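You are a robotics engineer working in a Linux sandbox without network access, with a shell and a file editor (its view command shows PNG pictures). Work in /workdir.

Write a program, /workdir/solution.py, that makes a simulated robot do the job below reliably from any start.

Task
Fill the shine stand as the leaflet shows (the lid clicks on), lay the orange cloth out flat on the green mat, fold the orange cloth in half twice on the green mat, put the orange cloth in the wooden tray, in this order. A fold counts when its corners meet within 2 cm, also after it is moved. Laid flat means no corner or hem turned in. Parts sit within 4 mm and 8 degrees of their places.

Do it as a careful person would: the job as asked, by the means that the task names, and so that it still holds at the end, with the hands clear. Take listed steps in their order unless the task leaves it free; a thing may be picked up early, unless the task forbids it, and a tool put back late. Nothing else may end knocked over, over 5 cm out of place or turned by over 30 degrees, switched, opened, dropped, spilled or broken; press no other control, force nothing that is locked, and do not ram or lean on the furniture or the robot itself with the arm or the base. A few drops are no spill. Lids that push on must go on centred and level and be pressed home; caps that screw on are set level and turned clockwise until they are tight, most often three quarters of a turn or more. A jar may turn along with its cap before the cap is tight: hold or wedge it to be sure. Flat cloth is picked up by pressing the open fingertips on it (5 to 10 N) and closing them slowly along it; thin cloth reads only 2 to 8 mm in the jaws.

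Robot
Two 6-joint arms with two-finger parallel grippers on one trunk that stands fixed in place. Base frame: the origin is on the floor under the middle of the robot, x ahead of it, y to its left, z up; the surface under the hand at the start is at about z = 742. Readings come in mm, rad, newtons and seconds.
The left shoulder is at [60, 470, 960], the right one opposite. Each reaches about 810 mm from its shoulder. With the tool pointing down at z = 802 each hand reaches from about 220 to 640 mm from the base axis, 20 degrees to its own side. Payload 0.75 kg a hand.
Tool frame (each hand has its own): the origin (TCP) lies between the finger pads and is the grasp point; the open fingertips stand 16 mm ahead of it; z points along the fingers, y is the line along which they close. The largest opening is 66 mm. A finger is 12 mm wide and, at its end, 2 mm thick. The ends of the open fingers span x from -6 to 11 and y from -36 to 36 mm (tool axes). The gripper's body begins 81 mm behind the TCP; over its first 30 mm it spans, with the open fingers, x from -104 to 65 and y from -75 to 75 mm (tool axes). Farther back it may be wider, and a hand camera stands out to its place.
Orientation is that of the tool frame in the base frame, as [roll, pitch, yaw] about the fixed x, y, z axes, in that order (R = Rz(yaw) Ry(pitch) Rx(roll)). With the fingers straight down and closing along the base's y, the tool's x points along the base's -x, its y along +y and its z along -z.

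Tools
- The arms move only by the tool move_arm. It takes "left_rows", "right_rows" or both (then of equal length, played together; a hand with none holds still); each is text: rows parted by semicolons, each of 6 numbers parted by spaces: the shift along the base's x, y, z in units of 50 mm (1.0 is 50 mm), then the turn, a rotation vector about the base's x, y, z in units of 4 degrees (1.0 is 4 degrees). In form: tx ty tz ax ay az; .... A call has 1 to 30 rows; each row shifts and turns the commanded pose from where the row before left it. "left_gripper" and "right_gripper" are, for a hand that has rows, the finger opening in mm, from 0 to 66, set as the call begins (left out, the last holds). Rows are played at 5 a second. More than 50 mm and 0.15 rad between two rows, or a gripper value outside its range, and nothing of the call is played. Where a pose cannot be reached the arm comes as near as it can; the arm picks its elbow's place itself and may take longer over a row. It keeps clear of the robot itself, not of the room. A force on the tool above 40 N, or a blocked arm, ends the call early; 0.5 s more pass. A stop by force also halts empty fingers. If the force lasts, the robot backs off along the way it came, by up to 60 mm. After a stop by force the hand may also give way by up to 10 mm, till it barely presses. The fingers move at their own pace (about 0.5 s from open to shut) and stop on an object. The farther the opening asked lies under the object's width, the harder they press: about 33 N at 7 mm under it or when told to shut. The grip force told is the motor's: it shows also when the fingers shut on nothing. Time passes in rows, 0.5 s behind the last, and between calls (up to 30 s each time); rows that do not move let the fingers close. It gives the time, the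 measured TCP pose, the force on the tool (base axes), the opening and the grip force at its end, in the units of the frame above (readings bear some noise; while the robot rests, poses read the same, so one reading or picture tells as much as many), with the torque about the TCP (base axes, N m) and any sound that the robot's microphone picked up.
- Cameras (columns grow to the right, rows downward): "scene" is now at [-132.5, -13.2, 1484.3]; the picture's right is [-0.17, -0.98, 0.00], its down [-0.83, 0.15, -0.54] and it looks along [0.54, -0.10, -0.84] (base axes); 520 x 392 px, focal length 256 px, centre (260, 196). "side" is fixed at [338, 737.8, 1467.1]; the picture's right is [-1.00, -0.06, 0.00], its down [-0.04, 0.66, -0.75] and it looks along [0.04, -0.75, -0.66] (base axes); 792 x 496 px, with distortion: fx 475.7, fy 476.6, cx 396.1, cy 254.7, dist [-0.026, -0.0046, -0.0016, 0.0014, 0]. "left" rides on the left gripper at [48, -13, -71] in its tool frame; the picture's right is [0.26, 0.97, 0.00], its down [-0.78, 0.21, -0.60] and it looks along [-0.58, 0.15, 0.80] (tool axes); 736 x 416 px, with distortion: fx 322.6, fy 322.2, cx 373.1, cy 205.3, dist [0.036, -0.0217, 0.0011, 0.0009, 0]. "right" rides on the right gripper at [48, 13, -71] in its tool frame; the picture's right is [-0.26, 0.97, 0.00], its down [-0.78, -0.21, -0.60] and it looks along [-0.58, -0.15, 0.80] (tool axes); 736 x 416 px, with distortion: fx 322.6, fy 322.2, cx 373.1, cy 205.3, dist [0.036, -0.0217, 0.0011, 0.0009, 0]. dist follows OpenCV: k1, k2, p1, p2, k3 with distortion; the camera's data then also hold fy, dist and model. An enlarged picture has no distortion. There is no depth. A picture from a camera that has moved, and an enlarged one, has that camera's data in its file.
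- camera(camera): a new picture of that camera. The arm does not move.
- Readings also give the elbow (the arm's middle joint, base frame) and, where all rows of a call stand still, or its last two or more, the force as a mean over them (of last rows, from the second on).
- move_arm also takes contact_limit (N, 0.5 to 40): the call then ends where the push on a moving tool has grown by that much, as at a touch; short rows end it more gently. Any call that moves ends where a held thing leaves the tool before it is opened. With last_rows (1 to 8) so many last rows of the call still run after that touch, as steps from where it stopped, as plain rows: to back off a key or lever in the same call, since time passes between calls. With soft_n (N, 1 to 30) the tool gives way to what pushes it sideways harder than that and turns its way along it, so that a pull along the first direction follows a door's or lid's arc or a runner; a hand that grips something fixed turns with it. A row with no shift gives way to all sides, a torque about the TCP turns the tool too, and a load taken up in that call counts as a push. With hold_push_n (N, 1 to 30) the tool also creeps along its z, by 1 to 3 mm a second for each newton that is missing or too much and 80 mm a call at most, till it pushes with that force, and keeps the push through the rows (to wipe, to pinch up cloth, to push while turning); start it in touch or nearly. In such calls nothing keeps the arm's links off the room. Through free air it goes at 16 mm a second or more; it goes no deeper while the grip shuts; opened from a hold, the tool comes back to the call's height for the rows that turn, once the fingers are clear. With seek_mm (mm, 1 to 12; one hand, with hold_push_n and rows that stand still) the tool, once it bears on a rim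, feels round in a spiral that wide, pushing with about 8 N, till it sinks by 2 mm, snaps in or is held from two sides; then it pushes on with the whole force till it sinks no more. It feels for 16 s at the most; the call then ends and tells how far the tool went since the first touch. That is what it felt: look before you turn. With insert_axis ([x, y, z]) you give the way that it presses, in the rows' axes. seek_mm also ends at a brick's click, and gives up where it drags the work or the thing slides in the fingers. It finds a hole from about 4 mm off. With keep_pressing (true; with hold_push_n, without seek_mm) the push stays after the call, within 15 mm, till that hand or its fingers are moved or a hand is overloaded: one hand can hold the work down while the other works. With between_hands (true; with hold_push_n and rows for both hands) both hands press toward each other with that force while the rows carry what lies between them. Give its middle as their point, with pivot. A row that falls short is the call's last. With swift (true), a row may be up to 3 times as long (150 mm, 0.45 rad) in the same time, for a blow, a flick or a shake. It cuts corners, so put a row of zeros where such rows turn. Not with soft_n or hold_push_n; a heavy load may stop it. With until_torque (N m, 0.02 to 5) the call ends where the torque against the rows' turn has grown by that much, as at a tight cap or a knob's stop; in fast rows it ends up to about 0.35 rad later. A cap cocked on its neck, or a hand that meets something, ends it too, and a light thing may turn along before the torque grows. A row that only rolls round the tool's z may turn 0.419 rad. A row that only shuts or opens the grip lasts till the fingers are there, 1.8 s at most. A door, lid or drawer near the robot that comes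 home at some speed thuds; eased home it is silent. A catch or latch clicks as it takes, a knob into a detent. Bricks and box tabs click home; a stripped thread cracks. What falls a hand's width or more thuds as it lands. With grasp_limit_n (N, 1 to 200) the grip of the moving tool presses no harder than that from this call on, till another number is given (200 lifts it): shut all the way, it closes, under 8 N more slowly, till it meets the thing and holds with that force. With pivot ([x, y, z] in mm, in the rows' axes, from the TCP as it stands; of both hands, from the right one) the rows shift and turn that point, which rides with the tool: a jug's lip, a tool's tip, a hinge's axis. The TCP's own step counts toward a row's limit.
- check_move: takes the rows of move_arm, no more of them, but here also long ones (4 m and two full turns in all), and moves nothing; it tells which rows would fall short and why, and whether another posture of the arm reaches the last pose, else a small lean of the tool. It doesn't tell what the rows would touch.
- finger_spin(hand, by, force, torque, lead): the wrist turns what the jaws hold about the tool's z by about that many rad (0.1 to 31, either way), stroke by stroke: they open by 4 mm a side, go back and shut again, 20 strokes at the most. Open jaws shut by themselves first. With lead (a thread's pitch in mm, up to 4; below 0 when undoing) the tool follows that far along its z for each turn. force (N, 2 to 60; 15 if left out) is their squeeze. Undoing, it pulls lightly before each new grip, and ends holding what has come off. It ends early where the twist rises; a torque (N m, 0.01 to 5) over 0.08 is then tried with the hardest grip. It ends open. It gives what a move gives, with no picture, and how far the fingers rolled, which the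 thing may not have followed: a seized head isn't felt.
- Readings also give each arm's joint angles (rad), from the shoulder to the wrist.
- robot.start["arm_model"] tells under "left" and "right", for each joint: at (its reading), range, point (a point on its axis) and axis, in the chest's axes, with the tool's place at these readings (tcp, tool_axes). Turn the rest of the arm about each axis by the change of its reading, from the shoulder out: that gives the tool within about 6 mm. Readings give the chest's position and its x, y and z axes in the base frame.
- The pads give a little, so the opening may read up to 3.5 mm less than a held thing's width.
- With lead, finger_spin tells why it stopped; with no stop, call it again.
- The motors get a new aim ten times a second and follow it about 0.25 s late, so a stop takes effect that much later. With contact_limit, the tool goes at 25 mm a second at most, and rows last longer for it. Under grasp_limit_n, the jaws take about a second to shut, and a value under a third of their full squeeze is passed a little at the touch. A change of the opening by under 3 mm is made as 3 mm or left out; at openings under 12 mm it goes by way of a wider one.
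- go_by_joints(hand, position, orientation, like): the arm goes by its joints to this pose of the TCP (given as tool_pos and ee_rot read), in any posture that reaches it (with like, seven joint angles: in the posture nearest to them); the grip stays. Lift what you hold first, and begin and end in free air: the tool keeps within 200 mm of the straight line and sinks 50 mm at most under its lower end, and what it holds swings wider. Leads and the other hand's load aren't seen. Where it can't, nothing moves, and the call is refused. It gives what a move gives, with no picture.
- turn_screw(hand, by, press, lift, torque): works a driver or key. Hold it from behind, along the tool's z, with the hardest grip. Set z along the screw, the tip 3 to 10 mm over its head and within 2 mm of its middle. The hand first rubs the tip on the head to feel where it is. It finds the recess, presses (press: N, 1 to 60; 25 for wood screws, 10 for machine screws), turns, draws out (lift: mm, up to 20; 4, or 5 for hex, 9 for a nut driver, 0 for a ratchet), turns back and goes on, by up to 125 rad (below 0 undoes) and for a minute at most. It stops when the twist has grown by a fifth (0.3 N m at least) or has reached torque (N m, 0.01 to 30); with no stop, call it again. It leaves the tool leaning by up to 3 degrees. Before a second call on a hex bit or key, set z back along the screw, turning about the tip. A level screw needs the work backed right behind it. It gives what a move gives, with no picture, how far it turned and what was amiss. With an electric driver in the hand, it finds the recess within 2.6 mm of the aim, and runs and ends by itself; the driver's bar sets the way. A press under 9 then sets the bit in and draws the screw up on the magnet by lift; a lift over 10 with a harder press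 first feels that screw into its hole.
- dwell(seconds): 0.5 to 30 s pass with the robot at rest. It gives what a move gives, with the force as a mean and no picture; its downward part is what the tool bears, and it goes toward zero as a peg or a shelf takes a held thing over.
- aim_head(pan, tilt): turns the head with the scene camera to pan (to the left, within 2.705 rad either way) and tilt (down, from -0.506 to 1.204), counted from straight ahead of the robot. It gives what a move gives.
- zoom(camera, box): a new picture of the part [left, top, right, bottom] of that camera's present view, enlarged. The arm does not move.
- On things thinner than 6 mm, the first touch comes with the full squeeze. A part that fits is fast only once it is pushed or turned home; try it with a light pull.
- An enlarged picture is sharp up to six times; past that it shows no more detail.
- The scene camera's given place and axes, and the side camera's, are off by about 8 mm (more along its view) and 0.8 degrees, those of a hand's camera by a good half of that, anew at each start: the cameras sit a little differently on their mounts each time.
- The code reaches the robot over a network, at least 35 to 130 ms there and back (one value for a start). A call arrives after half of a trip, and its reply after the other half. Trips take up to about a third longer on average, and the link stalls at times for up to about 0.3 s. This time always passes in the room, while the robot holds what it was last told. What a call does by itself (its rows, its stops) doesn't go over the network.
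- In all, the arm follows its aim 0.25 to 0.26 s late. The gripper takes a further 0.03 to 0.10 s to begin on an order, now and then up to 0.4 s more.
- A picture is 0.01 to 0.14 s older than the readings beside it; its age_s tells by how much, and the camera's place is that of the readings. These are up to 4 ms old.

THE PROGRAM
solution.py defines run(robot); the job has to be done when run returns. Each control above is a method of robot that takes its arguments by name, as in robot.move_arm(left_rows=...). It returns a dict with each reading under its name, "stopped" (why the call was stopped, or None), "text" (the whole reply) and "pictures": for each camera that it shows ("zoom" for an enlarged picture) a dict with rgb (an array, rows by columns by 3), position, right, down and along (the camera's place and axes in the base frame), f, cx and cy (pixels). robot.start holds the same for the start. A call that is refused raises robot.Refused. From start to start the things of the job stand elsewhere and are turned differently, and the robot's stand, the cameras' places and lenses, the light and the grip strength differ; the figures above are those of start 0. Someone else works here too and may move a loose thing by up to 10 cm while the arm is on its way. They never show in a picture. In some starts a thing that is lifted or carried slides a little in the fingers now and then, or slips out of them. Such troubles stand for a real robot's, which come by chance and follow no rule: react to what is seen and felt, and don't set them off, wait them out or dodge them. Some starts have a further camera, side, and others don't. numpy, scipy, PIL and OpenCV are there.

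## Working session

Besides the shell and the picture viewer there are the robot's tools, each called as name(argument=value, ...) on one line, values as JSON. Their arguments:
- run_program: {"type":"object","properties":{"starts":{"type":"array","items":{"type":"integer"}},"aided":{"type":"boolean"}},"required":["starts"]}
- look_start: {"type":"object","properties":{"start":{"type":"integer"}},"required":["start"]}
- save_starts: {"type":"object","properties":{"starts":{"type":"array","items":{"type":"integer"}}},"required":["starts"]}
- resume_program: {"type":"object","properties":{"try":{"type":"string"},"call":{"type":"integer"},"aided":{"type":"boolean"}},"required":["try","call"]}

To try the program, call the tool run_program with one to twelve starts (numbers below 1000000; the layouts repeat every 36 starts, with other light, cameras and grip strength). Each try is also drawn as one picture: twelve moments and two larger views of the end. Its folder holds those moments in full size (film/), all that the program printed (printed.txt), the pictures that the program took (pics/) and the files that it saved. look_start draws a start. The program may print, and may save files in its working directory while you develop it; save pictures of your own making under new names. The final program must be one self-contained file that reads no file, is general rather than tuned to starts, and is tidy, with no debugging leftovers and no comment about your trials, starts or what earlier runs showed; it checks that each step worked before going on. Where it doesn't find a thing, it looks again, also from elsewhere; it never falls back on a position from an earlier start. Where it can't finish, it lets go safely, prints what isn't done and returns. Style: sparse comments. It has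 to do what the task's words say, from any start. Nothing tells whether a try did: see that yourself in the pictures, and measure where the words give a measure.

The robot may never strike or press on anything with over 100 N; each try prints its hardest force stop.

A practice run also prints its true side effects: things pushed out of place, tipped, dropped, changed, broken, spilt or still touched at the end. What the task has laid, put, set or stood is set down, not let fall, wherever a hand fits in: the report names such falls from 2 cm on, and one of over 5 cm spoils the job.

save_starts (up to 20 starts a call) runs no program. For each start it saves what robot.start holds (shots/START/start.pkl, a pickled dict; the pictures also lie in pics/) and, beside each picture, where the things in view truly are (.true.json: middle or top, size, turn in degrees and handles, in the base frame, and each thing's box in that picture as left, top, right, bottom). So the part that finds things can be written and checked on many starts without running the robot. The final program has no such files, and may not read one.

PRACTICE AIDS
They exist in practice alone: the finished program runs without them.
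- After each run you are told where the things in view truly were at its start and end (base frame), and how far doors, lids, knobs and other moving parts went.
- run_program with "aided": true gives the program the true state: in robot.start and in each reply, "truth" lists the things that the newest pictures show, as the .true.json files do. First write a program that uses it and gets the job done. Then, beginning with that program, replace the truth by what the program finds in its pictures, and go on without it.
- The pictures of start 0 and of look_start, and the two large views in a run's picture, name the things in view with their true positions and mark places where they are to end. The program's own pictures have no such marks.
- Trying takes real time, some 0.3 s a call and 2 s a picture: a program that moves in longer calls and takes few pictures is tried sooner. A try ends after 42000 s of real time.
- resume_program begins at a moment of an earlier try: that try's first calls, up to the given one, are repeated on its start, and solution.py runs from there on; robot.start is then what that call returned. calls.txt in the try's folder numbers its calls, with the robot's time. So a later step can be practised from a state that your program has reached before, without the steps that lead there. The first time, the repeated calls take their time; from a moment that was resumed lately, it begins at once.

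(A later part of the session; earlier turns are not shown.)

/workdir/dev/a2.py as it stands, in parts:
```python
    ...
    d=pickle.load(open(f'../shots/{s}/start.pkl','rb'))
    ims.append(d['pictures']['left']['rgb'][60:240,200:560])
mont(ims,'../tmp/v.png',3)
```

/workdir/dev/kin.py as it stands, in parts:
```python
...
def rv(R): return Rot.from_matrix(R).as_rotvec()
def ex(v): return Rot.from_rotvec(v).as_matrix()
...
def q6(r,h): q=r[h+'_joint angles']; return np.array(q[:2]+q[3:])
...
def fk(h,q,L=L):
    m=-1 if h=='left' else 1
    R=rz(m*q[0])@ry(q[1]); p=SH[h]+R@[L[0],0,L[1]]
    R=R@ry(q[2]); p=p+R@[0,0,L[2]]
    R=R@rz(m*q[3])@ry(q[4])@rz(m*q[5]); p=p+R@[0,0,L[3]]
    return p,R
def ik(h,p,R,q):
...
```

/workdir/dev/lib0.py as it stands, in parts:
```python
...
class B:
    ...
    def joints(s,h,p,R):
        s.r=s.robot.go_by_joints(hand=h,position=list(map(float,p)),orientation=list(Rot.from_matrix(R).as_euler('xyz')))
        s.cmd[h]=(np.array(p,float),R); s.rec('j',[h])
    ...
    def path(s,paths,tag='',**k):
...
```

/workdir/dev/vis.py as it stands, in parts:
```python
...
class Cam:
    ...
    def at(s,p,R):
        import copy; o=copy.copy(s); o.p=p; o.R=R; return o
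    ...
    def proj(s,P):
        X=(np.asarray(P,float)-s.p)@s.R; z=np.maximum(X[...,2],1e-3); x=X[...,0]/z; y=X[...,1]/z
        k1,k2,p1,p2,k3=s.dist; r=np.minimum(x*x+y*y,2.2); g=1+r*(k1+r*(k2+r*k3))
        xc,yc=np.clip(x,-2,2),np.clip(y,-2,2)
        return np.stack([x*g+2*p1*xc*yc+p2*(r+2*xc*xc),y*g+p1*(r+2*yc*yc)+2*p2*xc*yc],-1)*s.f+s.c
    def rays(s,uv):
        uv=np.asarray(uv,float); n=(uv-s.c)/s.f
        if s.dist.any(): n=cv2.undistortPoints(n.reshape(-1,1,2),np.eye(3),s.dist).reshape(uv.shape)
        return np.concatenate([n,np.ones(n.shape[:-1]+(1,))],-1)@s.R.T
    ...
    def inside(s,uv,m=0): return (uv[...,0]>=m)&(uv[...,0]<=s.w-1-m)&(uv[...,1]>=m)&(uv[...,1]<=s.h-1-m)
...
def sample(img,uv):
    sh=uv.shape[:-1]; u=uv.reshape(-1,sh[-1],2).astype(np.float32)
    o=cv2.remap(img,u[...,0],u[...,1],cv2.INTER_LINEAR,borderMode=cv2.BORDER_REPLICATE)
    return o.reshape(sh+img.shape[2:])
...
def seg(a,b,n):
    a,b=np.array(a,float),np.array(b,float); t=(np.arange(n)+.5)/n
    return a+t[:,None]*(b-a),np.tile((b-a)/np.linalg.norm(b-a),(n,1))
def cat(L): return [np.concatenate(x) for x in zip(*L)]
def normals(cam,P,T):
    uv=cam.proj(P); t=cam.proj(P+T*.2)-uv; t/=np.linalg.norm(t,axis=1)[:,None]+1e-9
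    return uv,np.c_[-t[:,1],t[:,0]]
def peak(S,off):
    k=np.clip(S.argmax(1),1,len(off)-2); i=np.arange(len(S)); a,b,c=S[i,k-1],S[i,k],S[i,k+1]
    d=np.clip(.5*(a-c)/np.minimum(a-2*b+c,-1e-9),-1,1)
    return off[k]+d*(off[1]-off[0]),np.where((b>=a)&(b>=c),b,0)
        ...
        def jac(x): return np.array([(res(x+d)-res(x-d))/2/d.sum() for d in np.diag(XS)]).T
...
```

View /workdir/tmp/v.png

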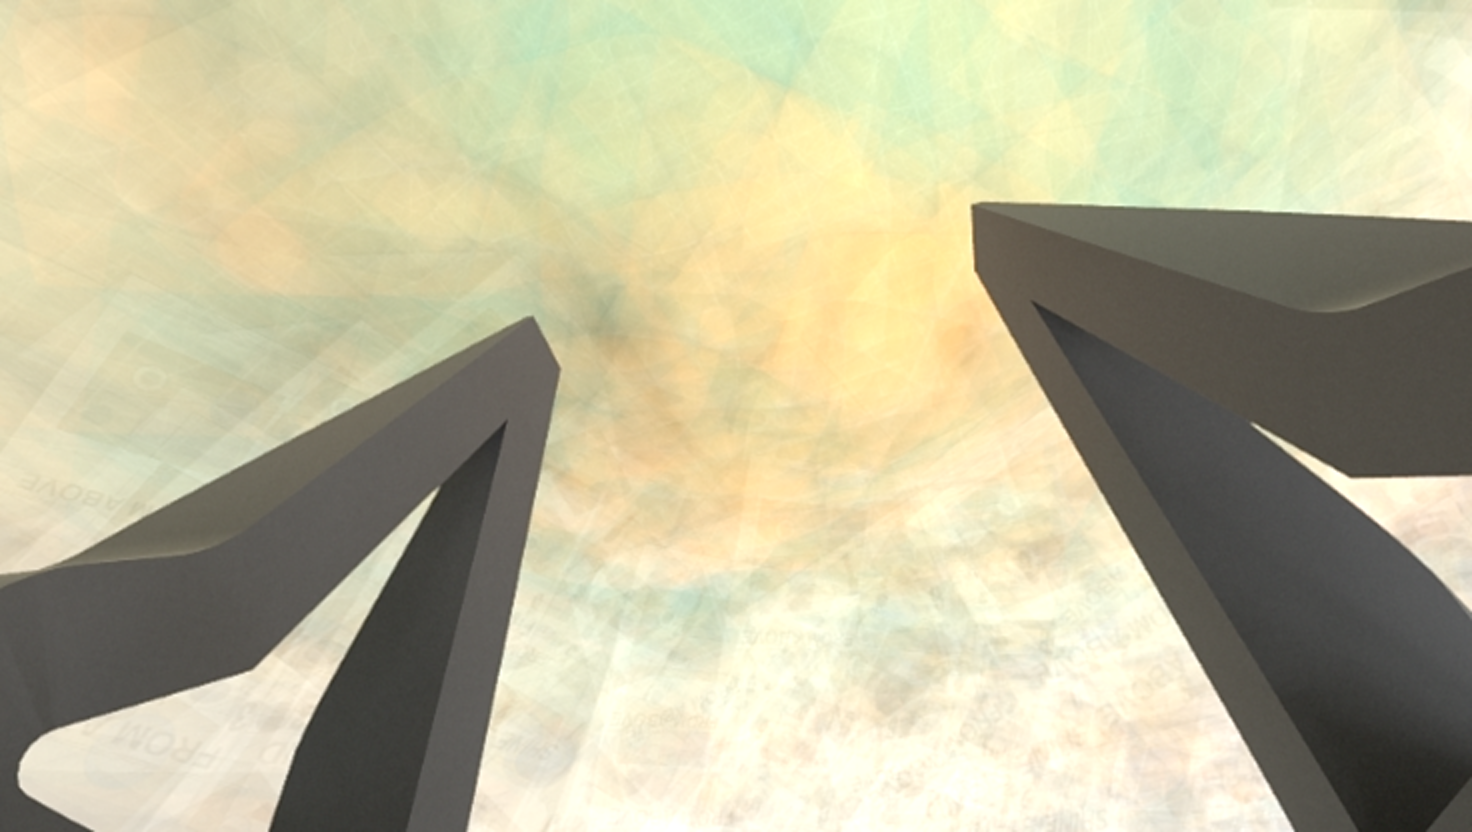

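```bash
cd /workdir/dev; cat > a7.py <<'E'
import pickle,sys
from vis import *
np.set_printoptions(precision=2,suppress=True,linewidth=190)
out=pickle.load(open('../tmp/poses.pkl','rb'))
SC=np.r_[[.01]*6,[1]*3,[.01]*3,[1]*3]
sets=[]
for (s,h),Ls in out.items():
    dat=[(ik(h,tp,tR,q),tR.T@(cp-tp),tR.T@cR,tcp,tcR) for q,tp,tR,cp,cR,tcp,tcR,cmd,H in Ls]
    mp=np.mean([d[1] for d in dat],0); mR=Rot.from_matrix([d[2] for d in dat]).mean().as_matrix()
    if s==0: print(h,mp,mR.T.round(4).tolist())
    def err(v,h=h,dat=dat,mp=mp,mR=mR):
        w=v*SC; E=[]
        for q,_,_,tcp,tcR in dat:
            p,R=fk(h,q+w[:6]); p=p+w[12:]; Rt=tcR@(ex(w[9:12])@mR).T; pt=tcp-Rt@(mp+w[6:9])
            E.append(np.r_[(pt-p)/.3,np.degrees(rv(Rt@R.T))/.07])
        return np.r_[np.ravel(E),v/4]
    r=least_squares(err,np.zeros(15),loss='soft_l1'); U=np.linalg.cholesky(r.jac.T@r.jac).T
    D=pickle.load(open(f'../runs/004_start{s}/data.pkl','rb'))
    ps=[p for p in D['pics'] if p['cam']==h]
    ims=[(65.9,np.mean([p['pic']['rgb'].max(2) for p in ps if p['r'][h+'_opening']>60],0).astype(np.float32))]
    ims+=[(p['r'][h+'_opening'],p['pic']['rgb'].max(2).astype(np.float32)) for p in ps if 20<p['r'][h+'_opening']<60]
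    sets.append(dict(s=s,h=h,v0=r.x,U=U,mp=mp,mR=mR,cam=Cam(ps[0]['pic']),ims=ims))
def tc(S,v): w=v*SC; return S['cam'].at(S['mp']+w[6:9],ex(w[9:12])@S['mR'])
S=sets[0]; c=tc(S,S['v0'])
def on(uv,y): d=c.rays(np.array(uv)/2.); return c.p+d*(y-c.p[1])/d[1]
print([on(u,33) for u in[(972,205),(975,270),(1290,830),(985,203)]],[on(u,-33) for u in[(533,317),(560,368),(470,830),(528,317)]])
A,Bp,C=on((972,205),33),on((975,270),33),on((1290,830),33); A2=on((985,203),35)
best=min(np.arange(35,80,.5),key=lambda y:abs(np.cross(np.array([100-528,545-317.]),c.proj(on((1400,220),y)*[1,-1,1])*2-[528,317])))
F=np.array([A,Bp,Bp,C,on((1400,220),best),A2]); print(F)
def model(F,o):
    P,T=cat([seg(F[0]*.85+F[1]*.15,F[0]*.15+F[1]*.85,6),seg(F[2]*.95+F[3]*.05,F[3]*.9+F[2]*.1,14),seg(F[4]*.9+F[5]*.1,F[5]*.95+F[4]*.05,14)])
    P=P+[0,o/2-33,0]
    return np.r_[P,P*[1,-1,1]],np.r_[T,-T*[1,-1,1]]
x=np.r_[F.ravel(),np.concatenate([S['v0'] for S in sets])]; F0=F.ravel()
for w in (14,8,4,2):
    obs=[]
    for i,S in enumerate(sets):
        c=tc(S,x[18+15*i:33+15*i])
        for o,im in S['ims']:
            uv,n=normals(c,*model(x[:18].reshape(6,3),o)); off=np.arange(-w,w+.1,.5)
            G=np.gradient(sample(cv2.GaussianBlur(im,(0,0),.7),uv[:,None]+off[:,None]*n[:,None]),axis=1)
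            d,st=peak(G,off); k=(st>3)&c.inside(uv,3); obs.append((i,o,k,(uv+d[:,None]*n)[k],n[k]))
    def res(x):
        return np.concatenate([((tc(sets[i],x[18+15*i:33+15*i]).proj(model(x[:18].reshape(6,3),o)[0][k])-u)*n).sum(1)/.5 for i,o,k,u,n in obs]+[S['U']@(x[18+15*i:33+15*i]-S['v0']) for i,S in enumerate(sets)]+[(x[:18]-F0)/3])
    r=least_squares(res,x,loss='soft_l1',max_nfev=15); x=r.x; N=sum(o[2].sum() for o in obs); print(N,np.median(abs(r.fun[:N]))*.5,np.sqrt((r.fun[N:N+90]**2).mean()))
print(x[:18].reshape(6,3))
for i,S in enumerate(sets): print(S['s'],S['h'],x[18+15*i:33+15*i])
E
time python3 a7.py 2>&1 | grep -v -i -e warn -e best=
```

```text
right [ 47.86  13.82 -70.61] [[-0.2559, 0.9667, -0.0006], [-0.7759, -0.2058, -0.5964], [-0.5766, -0.1522, 0.8027]]
left [ 48.09 -12.11 -70.67] [[0.256, 0.9667, 0.0001], [-0.776, 0.2055, -0.5964], [-0.5765, 0.1526, 0.8027]]
[array([ 8.99, 33.  , 16.05]), array([-0.68, 33.  , 15.63]), array([ -8.91,  33.  , -54.37]), array([11.39, 33.  ,  9.94])] [array([  7.53, -33.  ,  15.99]), array([ -2.38, -33.  ,  16.51]), array([-16.14, -33.  , -45.54]), array([  8.36, -33.  ,  14.48])]
[[  8.99  33.    16.05]
 [ -0.68  33.    15.63]
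 [ -0.68  33.    15.63]
 [ -8.91  33.   -54.37]
 [ -0.27  79.5    4.11]
 [  8.44  35.    17.  ]]
1105 0.5399464540034852 3.9547801815884824
1114 0.4255641569860044 1.8004271698164944
1059 0.15833402034728872 0.9338112698052349
973 0.16274247551828097 0.3008073822597464
[[  8.98  32.96  16.3 ]
 [ -0.69  32.87  16.17]
 [ -1.75  32.97  15.72]
 [-26.42  39.87 -52.19]
 [ 13.91  70.48 -32.81]
 [  9.9   34.77  11.62]]
0 right [-1.12 -0.04 -0.24  3.58  0.36 -5.64 -2.19 -3.41 -1.85 -0.34  0.3  -0.15 -0.09 -1.5  -0.06]
0 left [ 0.13 -0.46  0.57 -0.57 -4.17  4.66 -2.92 -1.62  4.22 -0.37  1.01  0.44 -6.56 -0.48  0.12]
1 right [ 0.15 -0.1   0.35 -0.53 -2.27  3.    3.95  3.91 -3.44  0.7   0.09 -0.41 -3.39  0.53  0.55]
1 left [ 0.89 -0.04  0.91 -2.59  2.47  3.3   5.37 -0.38 -4.7  -0.32  0.63  0.2   7.54 -0.9   1.96]
5 right [ 0.96  0.29 -0.64 -3.3   0.78 -0.86  1.24 -2.15 -5.05  0.2   0.04 -0.38 -0.4   1.91 -0.55]
5 left [-2.26 -0.81  0.03  7.86  1.91  2.51 -1.73 -1.44  0.57  0.89  0.82 -0.13  4.67  3.84 -1.27]
real	0m18.570s
user	0m23.051s
sys	0m0.383s
```

```bash
cd /workdir/dev
cat > a8.py <<'E'
import pickle
from kin import *
np.set_printoptions(precision=2,suppress=True,linewidth=170)
def jac(h,q):
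    p0,R0=fk(h,q); J=np.zeros((6,6))
    for k in range(6):
        d=q.copy(); d[k]+=1e-5; p1,R1=fk(h,d); J[:,k]=np.r_[(p1-p0)/1e3,rv(R1@R0.T)]/1e-5
    return J
for s in (0,1,5):
    D=pickle.load(open(f'../runs/004_start{s}/data.pkl','rb'))
    for h in ['right']:
        E=[];T=[];Q=[]
        for l in D['log']:
            if h not in l['hs']: continue
            q=q6(l['r'],h); c=ik(h,*l['cmd'][h],q)
            E.append(q-c); T.append(jac(h,q).T@np.r_[l['r'][h+'_force'],l['r'][h+'_wrist_torque']]); Q.append(q)
            if s==1 and l['tag'] in('s0','s1','s2'): print(l['tag'],(E[-1]*1e3).round(),T[-1])
        E=np.array(E);T=np.array(T)
        for j in range(6):
            w=np.polyfit(E[:,j],T[:,j],1); print(s,h,j,w,np.corrcoef(E[:,j],T[:,j])[0,1].round(2),T[:,j].std().round(2))
E
python3 a8.py
```

```text
0 right 0 [22.41  0.02] 0.34 0.2
0 right 1 [6.89 0.1 ] 0.15 0.39
0 right 2 [94.09 -1.04] 0.86 1.06
0 right 3 [-3.67  0.  ] -0.18 0.09
0 right 4 [-46.2   -0.27] -0.48 0.63
0 right 5 [3.07 0.01] 0.44 0.05
s0 [-8.  7. 17.  2. -6. -3.] [ 0.15  0.3   1.32  0.04  0.74 -0.01]
s0 [ 1.  8. 17. -5. -6.  2.] [-0.18  0.18  1.6  -0.08  0.91 -0.01]
s0 [ 4. 10. 17.  0. -6.  1.] [0.35 0.22 1.37 0.18 0.74 0.04]
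s0 [ 9. 10. 15. -7. -4.  2.] [-0.07  0.33  1.23 -0.05  0.54 -0.04]
s0 [ 4. 10. 15.  0. -4.  2.] [0.34 0.19 1.1  0.21 0.65 0.03]
s0 [ 5. 10. 15. -0. -7. -1.] [0.25 0.1  0.21 0.12 0.1  0.01]
s0 [-5. 12. 13. -0. -4. -1.] [-0.11  0.22  0.99 -0.01  0.5   0.03]
s1 [-1.  8. 13. -3. -6. -1.] [-0.09  0.47  1.24 -0.04  0.59 -0.01]
s1 [-1. 16. 13. -3. -9. -1.] [-0.09  0.21  0.35 -0.08  0.16 -0.04]
s1 [-1. 24. 13. -3. -6. -1.] [-0.33  0.43  0.14 -0.18 -0.15 -0.03]
s1 [-1. 27. 13. -3. -6. -1.] [-0.06  0.75  0.32 -0.07 -0.17 -0.05]
s1 [-1. 26. 13. -3. -4. -1.] [-0.11  0.89  0.42 -0.07 -0.1  -0.02]
s1 [-1. 29. 12. -3. -2. -1.] [-0.17  0.8   0.66 -0.09  0.01  0.  ]
s1 [-1. 17. 12. -3. -4. -1.] [-0.09  0.56  0.67 -0.02  0.08  0.01]
s2 [-1. 17.  3. -3. -6. -1.] [ 0.03 -0.13 -1.16 -0.03 -0.63 -0.04]
s2 [-1. 17. 12. -3. -6. -1.] [-0.05  0.27 -0.46 -0.03 -0.35  0.  ]
s2 [-1. 17. 13. -3. -2. -1.] [-0.08  0.68  1.19 -0.08  0.38 -0.04]
s2 [-1. 17. 20. -3. -9. -1.] [-0.03  0.68  1.17 -0.03  0.41 -0.03]
s2 [-1. 17. 19. -3. -6. -1.] [-0.21  0.8   1.25 -0.16  0.49 -0.06]
s2 [-1. 17. 18. -3. -7. -1.] [ 0.09  1.08  1.61  0.08  0.51 -0.  ]
s2 [-1. 17.  8. -3. -9. -1.] [ 0.15  0.08 -0.45  0.07 -0.34  0.  ]
1 right 0 [19.26  0.01] 0.32 0.2
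1 right 1 [11.14  0.03] 0.18 0.42
1 right 2 [133.47  -1.31] 0.89 1.04
1 right 3 [7.03 0.02] 0.25 0.11
1 right 4 [-20.64  -0.03] -0.15 0.58
1 right 5 [3.48 0.01] 0.43 0.05
5 right 0 [21.41 -0.03] 0.31 0.22
5 right 1 [7.58 0.06] 0.15 0.38
5 right 2 [93.78 -0.97] 0.79 0.99
5 right 3 [-0.24  0.  ] -0.02 0.1
5 right 4 [-36.66  -0.15] -0.31 0.6
5 right 5 [2.19 0.01] 0.43 0.05
```

```bash
mkdir -p /workdir/src; cd /workdir/src; cat > core.py <<'E'
import copy

import cv2
import numpy as np
from scipy import ndimage
from scipy.optimize import least_squares
from scipy.spatial.transform import Rotation

# ---------------------------------------------------------------- geometry (mm, rad)

UP = np.array([0.0, 0.0, 1.0])
TOOL_DOWN = np.diag([-1.0, 1.0, -1.0])
POSE_SCALE = np.array([1, 1, 1, 0.003, 0.003, 0.003])
MAT_Z = 742.0
TABLE_Z = MAT_Z - 2


def rot(vector):
    return cv2.Rodrigues(np.asarray(vector, float))[0]


def rotvec(matrix):
    return Rotation.from_matrix(matrix).as_rotvec()


def rot_y(angle):
    c, s = np.cos(angle), np.sin(angle)
    return np.array([[c, 0, s], [0, 1, 0], [-s, 0, c]])


def rot_z(angle):
    c, s = np.cos(angle), np.sin(angle)
    return np.array([[c, -s, 0], [s, c, 0], [0, 0, 1]])


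def norm(vector):
    return np.linalg.norm(vector, axis=-1)


def unit(vector):
    vector = np.asarray(vector, float)
    return vector / (norm(vector)[..., None] + 1e-12)


def wrap(angle, period=2 * np.pi):
    return (angle + period / 2) % period - period / 2


def heading(vector):
    return np.arctan2(vector[1], vector[0])


def towards(angle):
    return np.array([np.cos(angle), np.sin(angle), 0.0])


def at_height(point, z):
    return np.array([point[0], point[1], z], float)


def segment(a, b, count):
    """Points along a line, and its direction at each."""
    a, b = np.array(a, float), np.array(b, float)
    steps = (np.arange(count)[:, None] + 0.5) / count
    return a + steps * (b - a), np.tile(unit(b - a), (count, 1))


def join(curves):
    return [np.concatenate(column) for column in zip(*curves)]


def rectangle(centre, half_x, half_y, count, trim=0.0):
    signs = np.array([[1, 1, 0], [-1, 1, 0], [-1, -1, 0], [1, -1, 0]])
    corners = centre + signs * [half_x, half_y, 0]
    return join(segment(a + trim * unit(b - a), b - trim * unit(b - a), count)
                for a, b in zip(corners, np.roll(corners, -1, 0)))


def circle(centre, radius, count):
    a = np.arange(count) * 2 * np.pi / count
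    return (centre + radius * np.c_[np.cos(a), np.sin(a), 0 * a],
            np.c_[-np.sin(a), np.cos(a), 0 * a])


class Pose:
    def __init__(self, position, axes=None):
        self.p = np.array(position, float)
        self.R = np.eye(3) if axes is None else axes

    def __matmul__(self, other):
        return Pose(self.apply(other.p), self.R @ other.R)

    def apply(self, points):
        return np.asarray(points, float) @ self.R.T + self.p

    def local(self, points):
        return (np.asarray(points, float) - self.p) @ self.R

    def inverse(self):
        return Pose(-self.p @ self.R, self.R.T)

    def shifted(self, shift):
        return Pose(self.p + shift, self.R)

    def moved(self, twist):
        return Pose(self.p + twist[:3], rot(twist[3:6]) @ self.R)

    def twist_to(self, other):
        return np.r_[other.p - self.p, rotvec(other.R @ self.R.T)]

    @property
    def yaw(self):
        return heading(self.R[:, 1]) - np.pi / 2


class Trouble(Exception):
    """A step that could not be done."""


# ---------------------------------------------------------------- pictures

class View:
    """A picture with the camera that took it."""

    def __init__(self, picture):
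        self.rgb = picture["rgb"]
        u, _, v = np.linalg.svd(np.c_[picture["right"], picture["down"], picture["along"]])
        self.pose = Pose(picture["position"], u @ v)
        self.focal = np.array([picture["f"], picture.get("fy", picture["f"])])
        self.centre = np.array([picture["cx"], picture["cy"]]) - 0.5
        self.dist = np.array(picture.get("dist", np.zeros(5)), float)
        self.size = np.array(self.rgb.shape[1::-1])
        self.hidden = np.zeros(self.rgb.shape[:2], np.uint8)

    def placed(self, pose):
        view = copy.copy(self)
        view.pose = pose
        return view

    def moved(self, twist):
        return self.placed(self.pose.moved(twist))

    def project(self, points):
        local = self.pose.local(points)
        depth = np.maximum(local[..., 2], 1e-3)
        x, y = local[..., 0] / depth, local[..., 1] / depth
        if self.dist.any():
            k1, k2, p1, p2, k3 = self.dist
            r = np.minimum(x * x + y * y, 2.2)
            gain = 1 + r * (k1 + r * (k2 + r * k3))
            a, b = np.clip(x, -2, 2), np.clip(y, -2, 2)
            x = x * gain + 2 * p1 * a * b + p2 * (r + 2 * a * a)
            y = y * gain + p1 * (r + 2 * b * b) + 2 * p2 * a * b
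        return np.stack([x, y], -1) * self.focal + self.centre

    def rays(self, pixels):
        flat = (np.asarray(pixels, float) - self.centre) / self.focal
        if self.dist.any():
            flat = cv2.undistortPoints(flat.reshape(-1, 1, 2), np.eye(3), self.dist).reshape(flat.shape)
        return np.concatenate([flat, np.ones(flat.shape[:-1] + (1,))], -1) @ self.pose.R.T

    def on_level(self, pixels, z):
        rays = self.rays(pixels)
        return self.pose.p + rays * ((z - self.pose.p[2]) / np.minimum(rays[..., 2], -0.02))[..., None]

    def inside(self, pixels, margin=0):
        return ((pixels >= margin) & (pixels <= self.size - 1 - margin)).all(-1)

    def scale(self, points):
        """Pixels to the millimetre."""
        return self.focal[0] / np.maximum(self.pose.local(points)[..., 2], 1.0)

    def across(self, points, tangents):
        """Pixels of points on a curve, and the curve's normals in the picture."""
        pixels = self.project(points)
        along = unit(self.project(points + 0.2 * tangents) - pixels)
        return pixels, np.c_[-along[:, 1], along[:, 0]]


def sample(image, pixels):
    shape = pixels.shape[:-1]
    grid = np.clip(pixels, -9999, 9999).reshape(-1, shape[-1], 2).astype(np.float32)
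    values = cv2.remap(image, grid[..., 0], grid[..., 1], cv2.INTER_LINEAR, borderMode=cv2.BORDER_REPLICATE)
    return values.reshape(shape + image.shape[2:])


def blur(image, sigma):
    return cv2.GaussianBlur(image.astype(np.float32), (0, 0), sigma)


def disc(radius):
    return cv2.getStructuringElement(cv2.MORPH_ELLIPSE, (2 * int(radius) + 1,) * 2)


def profiles(image, pixels, normals, offsets, spread=(0,)):
    """The image across a curve at each of its pixels, averaged a little along it."""
    along = np.c_[normals[:, 1], -normals[:, 0]][:, None]
    lines = pixels[:, None] + offsets[:, None] * normals[:, None]
    return np.mean([sample(image, lines + step * along) for step in spread], 0)


def peaks(scores, offsets):
    """Offset and height of the highest peak in each row."""
    best = np.clip(scores.argmax(1), 1, len(offsets) - 2)
    a, b, c = (scores[np.arange(len(scores)), best + k] for k in (-1, 0, 1))
    part = np.clip(0.5 * (a - c) / np.minimum(a - 2 * b + c, -1e-9), -1, 1)
    return offsets[best] + part * (offsets[1] - offsets[0]), np.where((b >= a) & (b >= c), b, 0)


def greenness(rgb):
    smooth = blur(rgb, 0.7) + 6
    red, green, blue = np.moveaxis(smooth, -1, 0)
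    return (green - red - 2 * np.maximum(blue - 1.15 * green, 0)) / (green + red)


def largest_blob(mask):
    count, labels, stats, _ = cv2.connectedComponentsWithStats(mask.astype(np.uint8))
    if count < 2:
        return np.zeros(mask.shape, np.uint8)
    return (labels == 1 + stats[1:, cv2.CC_STAT_AREA].argmax()).astype(np.uint8)


def outline(mask):
    contours = cv2.findContours(mask.astype(np.uint8), cv2.RETR_EXTERNAL, cv2.CHAIN_APPROX_NONE)[0]
    return max(contours, key=cv2.contourArea)[:, 0].astype(float)


def solve(residuals, start, scale, **options):
    """Robust least squares with steps sized by scale."""
    scale = np.asarray(scale, float)

    def jacobian(x):
        here = residuals(x)
        return np.array([(residuals(x + step) - here) / step.sum() for step in np.diag(scale * 0.1)]).T

    options = {"loss": "soft_l1", "max_nfev": 25, "xtol": 1e-4, "ftol": 1e-5, **options}
    return least_squares(residuals, start, jacobian, x_scale=scale, **options)


# ---------------------------------------------------------------- arms

UPPER_ARM, ELBOW_OFFSET, FOREARM, HAND = 305.85, 0.196, 300.0, 200.0
FINGERTIP = np.array([3.0, 0.0, 16.0])
# Calibration: joint zeros, camera shift and turn on its mount, shift of the shoulder.
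CALIBRATION_SPREAD = np.array([0.025, 0.01, 0.01, 0.05, 0.04, 0.05, 4, 4, 4, 0.008, 0.008, 0.008, 14, 14, 2.5])


class Arm:
    def __init__(self, side, start):
        self.side = side
        model = start["arm_model"][side]
        self.shoulder = np.round(np.add(model["point"][1], start["chest position"]))
        self.sense = np.sign(model["axis"][0][2])
        self.limits = np.delete(model["range"], 2, 0)
        self.calibration = np.zeros(15)
        self.sag = np.array([0, 0.015, 0.011, 0, 0, 0])
        self.friction = np.array([0.003, 0.011, 0.011, 0.004, 0.005, 0.009])
        self.stiffness = np.array([60e3, 100e3, 70e3, 30e3, 30e3, 10e3])
        self.drift = np.zeros(6)
        self.push = np.zeros(3)
        self.read(start)
        self.mount_as_read = self.reading.inverse() @ View(start["pictures"][side]).pose
        self.command = self.reading
        self.aim = self.pose

    def read(self, reply):
        axes = Rotation.from_euler("xyz", reply[self.side + "_ee_rot"]).as_matrix()
        self.reading = Pose(reply[self.side + "_tool_pos"], axes)
        self.joints = self.inverse(self.reading, np.delete(reply[self.side + "_joint angles"], 2))
        self.opening = reply[self.side + "_opening"]
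        self.force = np.array(reply.get(self.side + "_mean force", reply[self.side + "_force"]))

    def chain(self, q):
        """Tool pose, and a point and the direction of each joint's axis."""
        waist = rot_z(self.sense * q[0])
        elbow = self.shoulder + waist @ rot_y(q[1] + ELBOW_OFFSET) @ UP * UPPER_ARM
        forearm = waist @ rot_y(q[1] + q[2]) @ rot_z(self.sense * q[3])
        wrist = elbow + forearm[:, 2] * FOREARM
        axes = forearm @ rot_y(q[4]) @ rot_z(self.sense * q[5])
        points = [self.shoulder, self.shoulder, elbow, wrist, wrist, wrist]
        directions = [self.sense * UP, waist[:, 1], waist[:, 1], self.sense * forearm[:, 2],
                      forearm[:, 1], self.sense * axes[:, 2]]
        return Pose(wrist + axes[:, 2] * HAND, axes), np.array(points), np.array(directions)

    def forward(self, q):
        return self.chain(q)[0]

    def inverse(self, pose, near=None):
        wrist = pose.p - pose.R[:, 2] * HAND - self.shoulder
        span = min(norm(wrist), UPPER_ARM + FOREARM - 0.01)
        lift = np.arccos((span ** 2 + UPPER_ARM ** 2 - FOREARM ** 2) / (2 * span * UPPER_ARM))
        bend = np.arccos((span ** 2 - UPPER_ARM ** 2 - FOREARM ** 2) / (2 * UPPER_ARM * FOREARM))
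        q0 = heading(wrist)
        q1 = np.arctan2(norm(wrist[:2]), wrist[2]) - lift - ELBOW_OFFSET
        q2 = bend + ELBOW_OFFSET
        m = (rot_z(q0) @ rot_y(q1 + q2)).T @ pose.R
        q3, q4, q5 = heading(m[:, 2]), np.arccos(np.clip(m[2, 2], -1, 1)), np.arctan2(m[2, 1], -m[2, 0])
        if near is not None and near[4] < 0:
            q3, q4, q5 = wrap(q3 + np.pi), -q4, wrap(q5 + np.pi)
        return np.array([self.sense * q0, q1, q2, self.sense * q3, q4, self.sense * q5])

    def true_pose(self, q, calibration):
        return self.forward(q + calibration[:6]).shifted(calibration[12:])

    def mount(self, calibration):
        return self.mount_as_read.moved(calibration[6:12])

    def camera(self, q, calibration):
        return self.true_pose(q, calibration) @ self.mount(calibration)

    @property
    def pose(self):
        return self.true_pose(self.joints, self.calibration)

    def joints_for(self, pose):
        return self.inverse(pose.shifted(-self.calibration[12:])) - self.calibration[:6]

    def reaches(self, pose, margin=12.0):
        q = self.joints_for(pose)
        span = norm(pose.p - pose.R[:, 2] * HAND - self.shoulder - self.calibration[12:])
        return (span < UPPER_ARM + FOREARM - margin and q[4] > 0.12
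                and (q > self.limits[:, 0] + 0.06).all() and (q < self.limits[:, 1] - 0.06).all())

    def outward(self, point):
        return heading(np.asarray(point) - self.shoulder)

    def tool(self, point, yaw, lean=0.0):
        """The tool at point, turned by yaw, its fingers leaning away from the shoulder."""
        out = self.outward(point)
        return Pose(point, rot_z(out) @ rot_y(-lean) @ rot_z(yaw - out) @ TOOL_DOWN)

    def easy_tool(self, point, yaw, lean=0.0):
        """Like tool, but leaning further where the arm would not reach."""
        while lean < 1.2 and not self.reaches(self.tool(point, yaw, lean), 25):
            lean += 0.03
        return self.tool(point, yaw, lean)

    def row(self, pose, push):
        """The next row, allowing for the sag, friction and give of the joints."""
        q = self.joints_for(pose)
        _, points, directions = self.chain(q)
        levers = np.cross(directions, pose.p - points)
        give = levers @ push / self.stiffness
        change = q - self.joints_for(self.aim) + give - levers @ self.push / self.stiffness
        self.drift = np.clip(self.drift + change / 0.003, -1, 1)
        twist = self.command.twist_to(self.forward(q - self.sag + self.drift * self.friction + give))
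        twist /= max(1, norm(twist[:3]) / 49.5, norm(twist[3:]) / 0.148)
        self.command, self.aim, self.push = self.command.moved(twist), pose, push
        return " ".join("%.5f" % v for v in np.r_[twist[:3] / 50, np.degrees(twist[3:]) / 4])

    def trim(self, gain):
        """Puts a share of the present miss down to the command's being elsewhere than reckoned."""
        self.command = self.command.moved(gain * self.aim.twist_to(self.pose))

    def restart(self):
        """After a call that moved the command by an unknown amount."""
        self.aim, self.push, self.drift = self.pose, np.zeros(3), np.zeros(6)
        self.command = self.forward(self.joints - self.sag)

    def line(self, start, goal, count):
        """Poses along a straight line; the tool turns the way that the wrist allows."""
        def split(pose):
            swing = np.cross(-UP, pose.R[:, 2])
            swing = unit(swing) * np.arccos(np.clip(-pose.R[2, 2], -1, 1))
            out = self.outward(pose.p)
            return np.r_[pose.p, swing, out + wrap(Pose(pose.p, rot(-swing) @ pose.R).yaw - out)]

        a, b = split(start), split(goal)
        count = max(count, int(np.ceil(norm((b - a)[3:]) / 0.125)))
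        return [Pose(v[:3], rot(v[3:6]) @ rot_z(v[6]) @ TOOL_DOWN) for v in np.linspace(a, b, count + 1)[1:]]


class Rig:
    """The robot, in a frame in which the mat lies level."""

    def __init__(self, robot):
        self.robot = robot
        self.left, self.right = self.arms = [Arm(side, robot.start) for side in ("left", "right")]
        self.head = None
        self.reply = robot.start

    def take(self, reply):
        self.reply = reply
        for arm in self.arms:
            arm.read(reply)
        return reply

    def play(self, paths, grip=None, push=None, **options):
        """Plays equally long lists of poses; each hand's push (N) goes over to push on the way."""
        count = len(next(iter(paths.values())))
        pushes = {arm: np.linspace(arm.push, np.zeros(3) if push is None else push, count + 1)[1:] for arm in paths}
        for first in range(0, count, 30):
            call = dict(options)
            for arm, poses in paths.items():
                rows = map(arm.row, poses[first:first + 30], pushes[arm][first:first + 30])
                call[arm.side + "_rows"] = ";".join(rows)
                if grip is not None:
                    call[arm.side + "_gripper"] = float(grip)
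            if self.take(self.robot.move_arm(**call))["stopped"]:
                for arm in paths:
                    arm.restart()
                return False
        return True

    def move(self, routes, step=40.0, rows=1, rest=0, **options):
        """Moves each hand through its list of poses in straight lines, step mm a row."""
        paths = {arm: [arm.aim] for arm in routes}
        for goals in zip(*routes.values()):
            legs = [(arm, paths[arm][-1], goal) for arm, goal in zip(routes, goals)]
            count = max(len(arm.line(a, b, max(rows, int(np.ceil(norm(b.p - a.p) / step))))) for arm, a, b in legs)
            for arm, a, b in legs:
                paths[arm] += arm.line(a, b, count)
        return self.play({arm: path[1:] + path[-1:] * rest for arm, path in paths.items()}, **options)

    def settle(self, goals, tolerance=1.0, tries=4):
        """Corrects the hands in free air until they are at their goals."""
        for attempt in range(tries):
            off = [arm for arm, goal in goals.items()
                   if norm(arm.pose.twist_to(goal) * [1, 1, 0.5, 50, 50, 20]) > tolerance]
            if not off:
                break
            for arm in off:
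                arm.trim(0.7 if attempt else 1.0)
            self.move({arm: [goals[arm]] for arm in off}, step=10, rest=1)

    def park(self, *arms):
        routes = {}
        for arm in arms or self.arms:
            spot = arm.shoulder + [230, -arm.sense * 10, 70]
            routes[arm] = [arm.tool(spot, 0.0)]
        self.move(routes)

    def hand_view(self, arm):
        view = View(self.robot.camera(camera=arm.side)["pictures"][arm.side])
        return view.placed(arm.camera(arm.joints, arm.calibration))

    def head_view(self, point, radius):
        """An enlarged picture from the head that reaches radius mm to each side of point."""
        size = self.head.size
        half = np.minimum(radius * self.head.scale(point) * size / size[0], size / 2)
        centre = np.clip(self.head.project(point), half, size - half)
        box = [float(v) for v in np.r_[centre - half, centre + half]]
        return View(self.robot.zoom(camera="scene", box=box)["pictures"]["zoom"]).placed(self.head.pose)
E
cat > calib.py <<'E'
from core import *

# ---------------------------------------------------------------- calibration on the mat

MAT_HALF, GRID_PITCH, GRID_HALF = 220.0, 20.0, 200.0
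# Outline of the fully open finger on the tool's +y side: tip, inner edge, outer edge.
FINGER_EDGES = [((7.5, 32.95, 16.28), (0.8, 32.88, 16.19), 6),
                ((-3.0, 33.32, 12.3), (-23.95, 39.18, -45.4), 14),
                ((13.51, 66.91, -28.37), (10.1, 36.56, 9.4), 14)]


def misfit(view, points, pixels, normals):
    return ((view.project(points) - pixels) * normals).sum(1)


def match_grid(view, mat, reach):
    """Finds the mat's printed lines within reach mm of where the view expects them."""
    lines = np.arange(-GRID_HALF, GRID_HALF + 1, GRID_PITCH)
    a, b = (v.ravel() for v in np.meshgrid(lines, np.r_[lines[:-1] + 6, lines[:-1] + 14]))
    points = mat.apply(np.r_[np.c_[a, b, 0 * a], np.c_[b, a, 0 * a]])
    tangents = np.repeat([mat.R[:, 1], mat.R[:, 0]], len(a), 0)
    pixels, normals = view.across(points, tangents)
    scale = np.abs(misfit(view, points + np.cross(tangents, UP), pixels, normals))
    green = cv2.morphologyEx((greenness(view.rgb) > 0.12).astype(np.uint8), cv2.MORPH_CLOSE, disc(2))
    light = np.log(view.rgb[..., :2].sum(2, dtype=np.float32) + 10)
    ridges = (blur(light, 0.8) - blur(light, 2.2)) * cv2.erode(green, disc(3))
    offsets = np.arange(-30, 30.1, 0.5)
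    scores = profiles(ridges, pixels, normals, offsets, (-3, -1.5, 0, 1.5, 3))
    scores[np.abs(offsets) > np.maximum(scale * reach, 1.6)[:, None]] = 0
    shift, height = peaks(scores, offsets)
    keep = (height > 0.015) & (scale > 0.4) & view.inside(pixels, 4) & (view.pose.local(points)[:, 2] > 20)
    return points[keep], (pixels + shift[:, None] * normals)[keep], normals[keep]


def fit_grid(view, mat, reaches):
    """The view moved to where the grid puts it, and the matches; None where they disagree."""
    for reach in reaches:
        found = match_grid(view, mat, reach)
        if len(found[0]) < 50:
            return None
        fit = solve(lambda x: np.r_[misfit(view.moved(x), *found), 0.02 * x / POSE_SCALE], np.zeros(6),
                    POSE_SCALE, loss="cauchy", f_scale=max(0.4, reach / 3))
        view = view.moved(fit.x)
    close = np.abs(misfit(view, *found)) < 0.8
    return (view, [column[close] for column in found]) if close.mean() > 0.75 else None


def green_square(view):
    mask = largest_blob(cv2.morphologyEx((greenness(view.rgb) > 0.17).astype(np.uint8), cv2.MORPH_CLOSE, disc(2)))
    if not mask.any():
        return None
    centre, size, angle = cv2.minAreaRect(view.on_level(outline(mask), MAT_Z)[:, :2].astype(np.float32))
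    if np.abs(np.array(size) / (2 * MAT_HALF) - 1).max() > 0.12:
        return None
    return Pose(at_height(centre, MAT_Z), rot_z(wrap(np.radians(angle), np.pi / 2)))


def find_mat(rig):
    """Finds the mat and corrects the head camera's pose on it."""
    for pan, tilt in ((-0.06, 0.88), (-0.15, 0.8), (0.1, 0.95), (-0.4, 0.88), (0.4, 0.88)):
        rig.take(rig.robot.aim_head(pan=pan, tilt=tilt))
        rig.take(rig.robot.dwell(seconds=0.5))
        rig.head = View(rig.robot.camera(camera="scene")["pictures"]["scene"])
        rough = green_square(rig.head)
        if rough is None:
            continue
        view = rig.head_view(rough.p - [25, 0, 0], 310)
        mat = green_square(view) or rough
        points, tangents = rectangle(np.zeros(3), MAT_HALF - 0.5, MAT_HALF - 0.5, 40)
        points, tangents = mat.apply(points), tangents @ mat.R.T
        for reach in (20, 5):
            pixels, normals = view.across(points, tangents)
            offsets = np.arange(-reach, reach + 0.1, 0.5)
            slopes = -np.gradient(profiles(greenness(view.rgb), pixels, normals, offsets), axis=1)
            shift, height = peaks(slopes, offsets)
            keep = (height > 0.015) & view.inside(pixels, 3)
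            found = points[keep], (pixels + shift[:, None] * normals)[keep], normals[keep]
            view = view.moved(solve(lambda x: np.r_[misfit(view.moved(x), *found), 0.02 * x / POSE_SCALE],
                                    np.zeros(6), POSE_SCALE, loss="cauchy").x)
        fit = fit_grid(view, mat, (5, 2))
        if fit:
            rig.head = rig.head.placed(fit[0].pose)
            return mat
    raise Trouble("the green mat was not found")


def align_by_colour(view, head, mat):
    """Moves a hand's view until its green falls where the head camera sees green."""
    small = cv2.resize(view.rgb, None, fx=0.125, fy=0.125, interpolation=cv2.INTER_AREA)
    coloured = np.ptp(small, axis=2) > 0.2 * small.max(2) + 6
    rows, columns = np.nonzero(cv2.erode(coloured.astype(np.uint8), np.ones((3, 3))))
    pixels = np.c_[columns, rows] * 8 + 3.5
    if len(pixels) < 100:
        return view
    near = (np.abs(mat.local(view.on_level(pixels, MAT_Z))[:, :2]) < MAT_HALF + np.array([40, 110])).all(1)
    if near.sum() < 100:
        return view
    pixels, seen = pixels[near], greenness(small)[rows, columns][near]
    for width in (16, 6, 3):
        reference = blur(greenness(head.rgb), width * head.scale(mat.p))

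        def residuals(x):
            error = sample(reference, head.project(view.moved(x).on_level(pixels, MAT_Z))) - seen
            return np.r_[(error - np.median(error)) / 0.1, x[:3] / 8, x[3:] / 0.1]

        view = view.moved(solve(residuals, np.zeros(6), 20 * POSE_SCALE).x)
    return view


def finger_edges(opening):
    points, tangents = join(segment(*edge) for edge in FINGER_EDGES)
    points = points + [0, opening / 2 - 33, 0]
    return np.r_[points, points * [1, -1, 1]], np.r_[tangents, tangents * [-1, 1, -1]]


def match_fingers(view, brightness, opening, reach):
    """Finds the dark fingers' edges; the view is given in the tool's frame."""
    points, tangents = finger_edges(opening)
    pixels, normals = view.across(points, tangents)
    offsets = np.arange(-reach, reach + 0.1, 0.5)
    shift, height = peaks(np.gradient(profiles(brightness, pixels, normals, offsets), axis=1), offsets)
    keep = (height > 2.5) & view.inside(pixels, 3)
    return points[keep], (pixels + shift[:, None] * normals)[keep], normals[keep]


def fit_arm(arm, shots, fingers=None):
    """Fits the arm's calibration to (joints, view, grid matches); returns each shot's misfit."""
    def errors(x):
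        return [misfit(view.placed(arm.camera(q, x)), *found) for q, view, found in shots]

    def residuals(x):
        parts = [error * 8 / np.sqrt(len(error)) for error in errors(x)] + [x / CALIBRATION_SPREAD * 0.5]
        if fingers is not None:
            parts.append(misfit(shots[0][1].placed(arm.mount(x)), *fingers))
        return np.concatenate(parts)

    arm.calibration = solve(residuals, arm.calibration, CALIBRATION_SPREAD / 10).x
    return np.array([np.median(np.abs(error)) for error in errors(arm.calibration)])


def calibrate_hands(rig, mat):
    """Learns where each hand and its camera truly are from pictures of the mat's grid."""
    # Place from the mat's middle, turn and lean in degrees.
    stations = {rig.left: [(-150, 240, 170, -50, 0), (-60, 230, 150, -95, 10), (50, 260, 160, -140, 10),
                           (20, 330, 190, -90, 0), (-190, 330, 180, -70, 20), (-200, 170, 150, 0, -5),
                           (-170, 130, 150, -50, 35), (-100, 200, 190, -70, 5), (-20, 240, 170, -110, 20),
                           (-180, 220, 200, -30, 10)],
                rig.right: [(-150, -160, 170, 30, 0), (-20, -170, 130, 90, 0), (100, -160, 140, 130, 25),
                            (-90, -40, 150, 70, 40), (-200, 20, 150, -20, 0), (-200, -170, 130, -10, 20),
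                            (-170, -220, 110, 50, -5), (-100, -200, 190, 60, 5), (20, -190, 170, 100, 20),
                            (-180, -140, 200, 20, 10)]}
    shots = {arm: [] for arm in rig.arms}
    pictures = {arm: [] for arm in rig.arms}
    pending = list(rig.arms)
    for index in range(len(stations[rig.left])):
        rig.move({arm: [arm.easy_tool(mat.p + stations[arm][index][:3], *np.radians(stations[arm][index][3:]))]
                  for arm in pending}, grip=66, rest=3)
        for arm in list(pending):
            view = rig.hand_view(arm)
            pictures[arm].append(view.rgb.max(2))
            fit = fit_grid(align_by_colour(view, rig.head, mat), mat, (9, 5, 2, 1))
            if fit:
                shots[arm].append((arm.joints, *fit))
                errors = fit_arm(arm, shots[arm])
                if len(errors) > 3 and errors.max() > 1.0:
                    del shots[arm][errors.argmax()]
        if index >= 6 and all(len(shots[arm]) >= 6 for arm in rig.arms):
            break
    for arm in rig.arms:
        if len(shots[arm]) < 4:
            raise Trouble("the %s hand could not be calibrated" % arm.side)
        brightness = blur(np.mean(pictures[arm], 0), 0.7)
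        for reach in (24, 10, 3):
            view = shots[arm][0][1].placed(arm.mount(arm.calibration))
            fingers = match_fingers(view, brightness, arm.opening, reach)
            errors = fit_arm(arm, shots[arm], fingers)
        print(arm.side, len(shots[arm]), errors.round(2), (arm.calibration / CALIBRATION_SPREAD).round(1), len(fingers[0]), np.median(np.abs(misfit(view, *fingers))).round(2))  # DEV
E
cat > devlib.py <<'E'
import os,pickle,time,sys
from core import *
np.set_printoptions(precision=1,suppress=True,linewidth=190)
class Proxy:
    "records every call, for offline work"
    def __init__(s,robot): s._r=robot; s.start=robot.start; s.Refused=robot.Refused; s.calls=[]; s.truth={t['name']:t for t in robot.start.get('truth',[])}
    def __getattr__(s,n):
        f=getattr(s._r,n)
        def g(**k):
            r=f(**k); s.calls.append((n,k,r))
            if r.get('pictures'): s.truth.update({t['name']:t for t in r.get('truth',[])})
            if r['stopped']: log('STOPPED',len(s.calls),r['stopped'])
            for key in r:
                if 'sound' in key or 'hear' in key: log('SOUND',len(s.calls),key,r[key])
            return r
        return g
_f=None
def log(*a):
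    global _f
    if _f is None: _f=open('log.txt','w')
    print(*a,file=_f,flush=True)
def save_state(rig,name,**extra):
    r=rig.robot; rig.robot=None
    pickle.dump((rig,extra),open(name+'.pkl','wb')); rig.robot=r; log('state',name,'at call',len(r.calls))
def load_state(robot,path):
    rig,extra=pickle.load(open(path,'rb')); rig.robot=robot; return rig,extra
def cloth_truth(rig,mat,tag=''):
    v=rig.head_view(mat.p-[25,0,0],310); t=rig.robot.truth['orange cloth']; c=np.array(t['own_corners'])
    log(tag,len(rig.robot.calls),'cloth',(c-at_height(mat.p,0)).astype(int).tolist(),t['lies_open'],t['top_z'],'sides',norm(c-np.roll(c,-1,0)))
    return c
E
cd ..; cat > solution.py <<'E'
import sys; sys.path.insert(0,'/workdir/src')
from devlib import *
from calib import *
def run(robot):
    robot=Proxy(robot); rig=Rig(robot); rig.park()
    mat=find_mat(rig); log(mat.p,np.degrees(mat.yaw),robot.truth['green mat'])
    calibrate_hands(rig,mat); rig.park()
    save_state(rig,'cal',mat=mat,true_mat=np.array(robot.truth['green mat']['top']))
    arm=rig.right
    for spot in ([-190,-190,0],[30,-195,0]):
        g=arm.tool(mat.p+spot+[0,0,40],0.3)
        rig.move({arm:[g.shifted(UP*60),g]},grip=30); log('arrive',g.twist_to(arm.pose)*[1,1,1,57,57,57])
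        for i in range(6):
            rig.settle({arm:g},0.01,1); log('settle',g.twist_to(arm.pose)*[1,1,1,57,57,57])
        g=g.shifted(-UP*20); rig.move({arm:[g]},step=5); log('down',g.twist_to(arm.pose)*[1,1,1,57,57,57],arm.force)
        g=g.shifted(-UP*4)
        for d in (0,4,8,16,24,36,50,24,8):
            rig.move({arm:[g.shifted(-UP*d)]},step=5,rest=2); _,P,Dn=arm.chain(arm.joints)
            log('press',d,g.twist_to(arm.pose)*[1,1,1,57,57,57],arm.force,(arm.joints-arm.inverse(arm.command)-arm.sag)*1e3,(np.cross(Dn,arm.reading.p-P)@arm.force/1e3).round(2))
            if d in(0,50):
                v=rig.hand_view(arm); f=fit_grid(v,mat,(6,3,1))
                if f: log('  cam err',arm.pose.twist_to(f[0].pose@arm.mount(arm.calibration).inverse())*[1,1,1,57,57,57])
        rig.move({arm:[g.shifted(UP*80)]})
E
```

```text
(no output)
```

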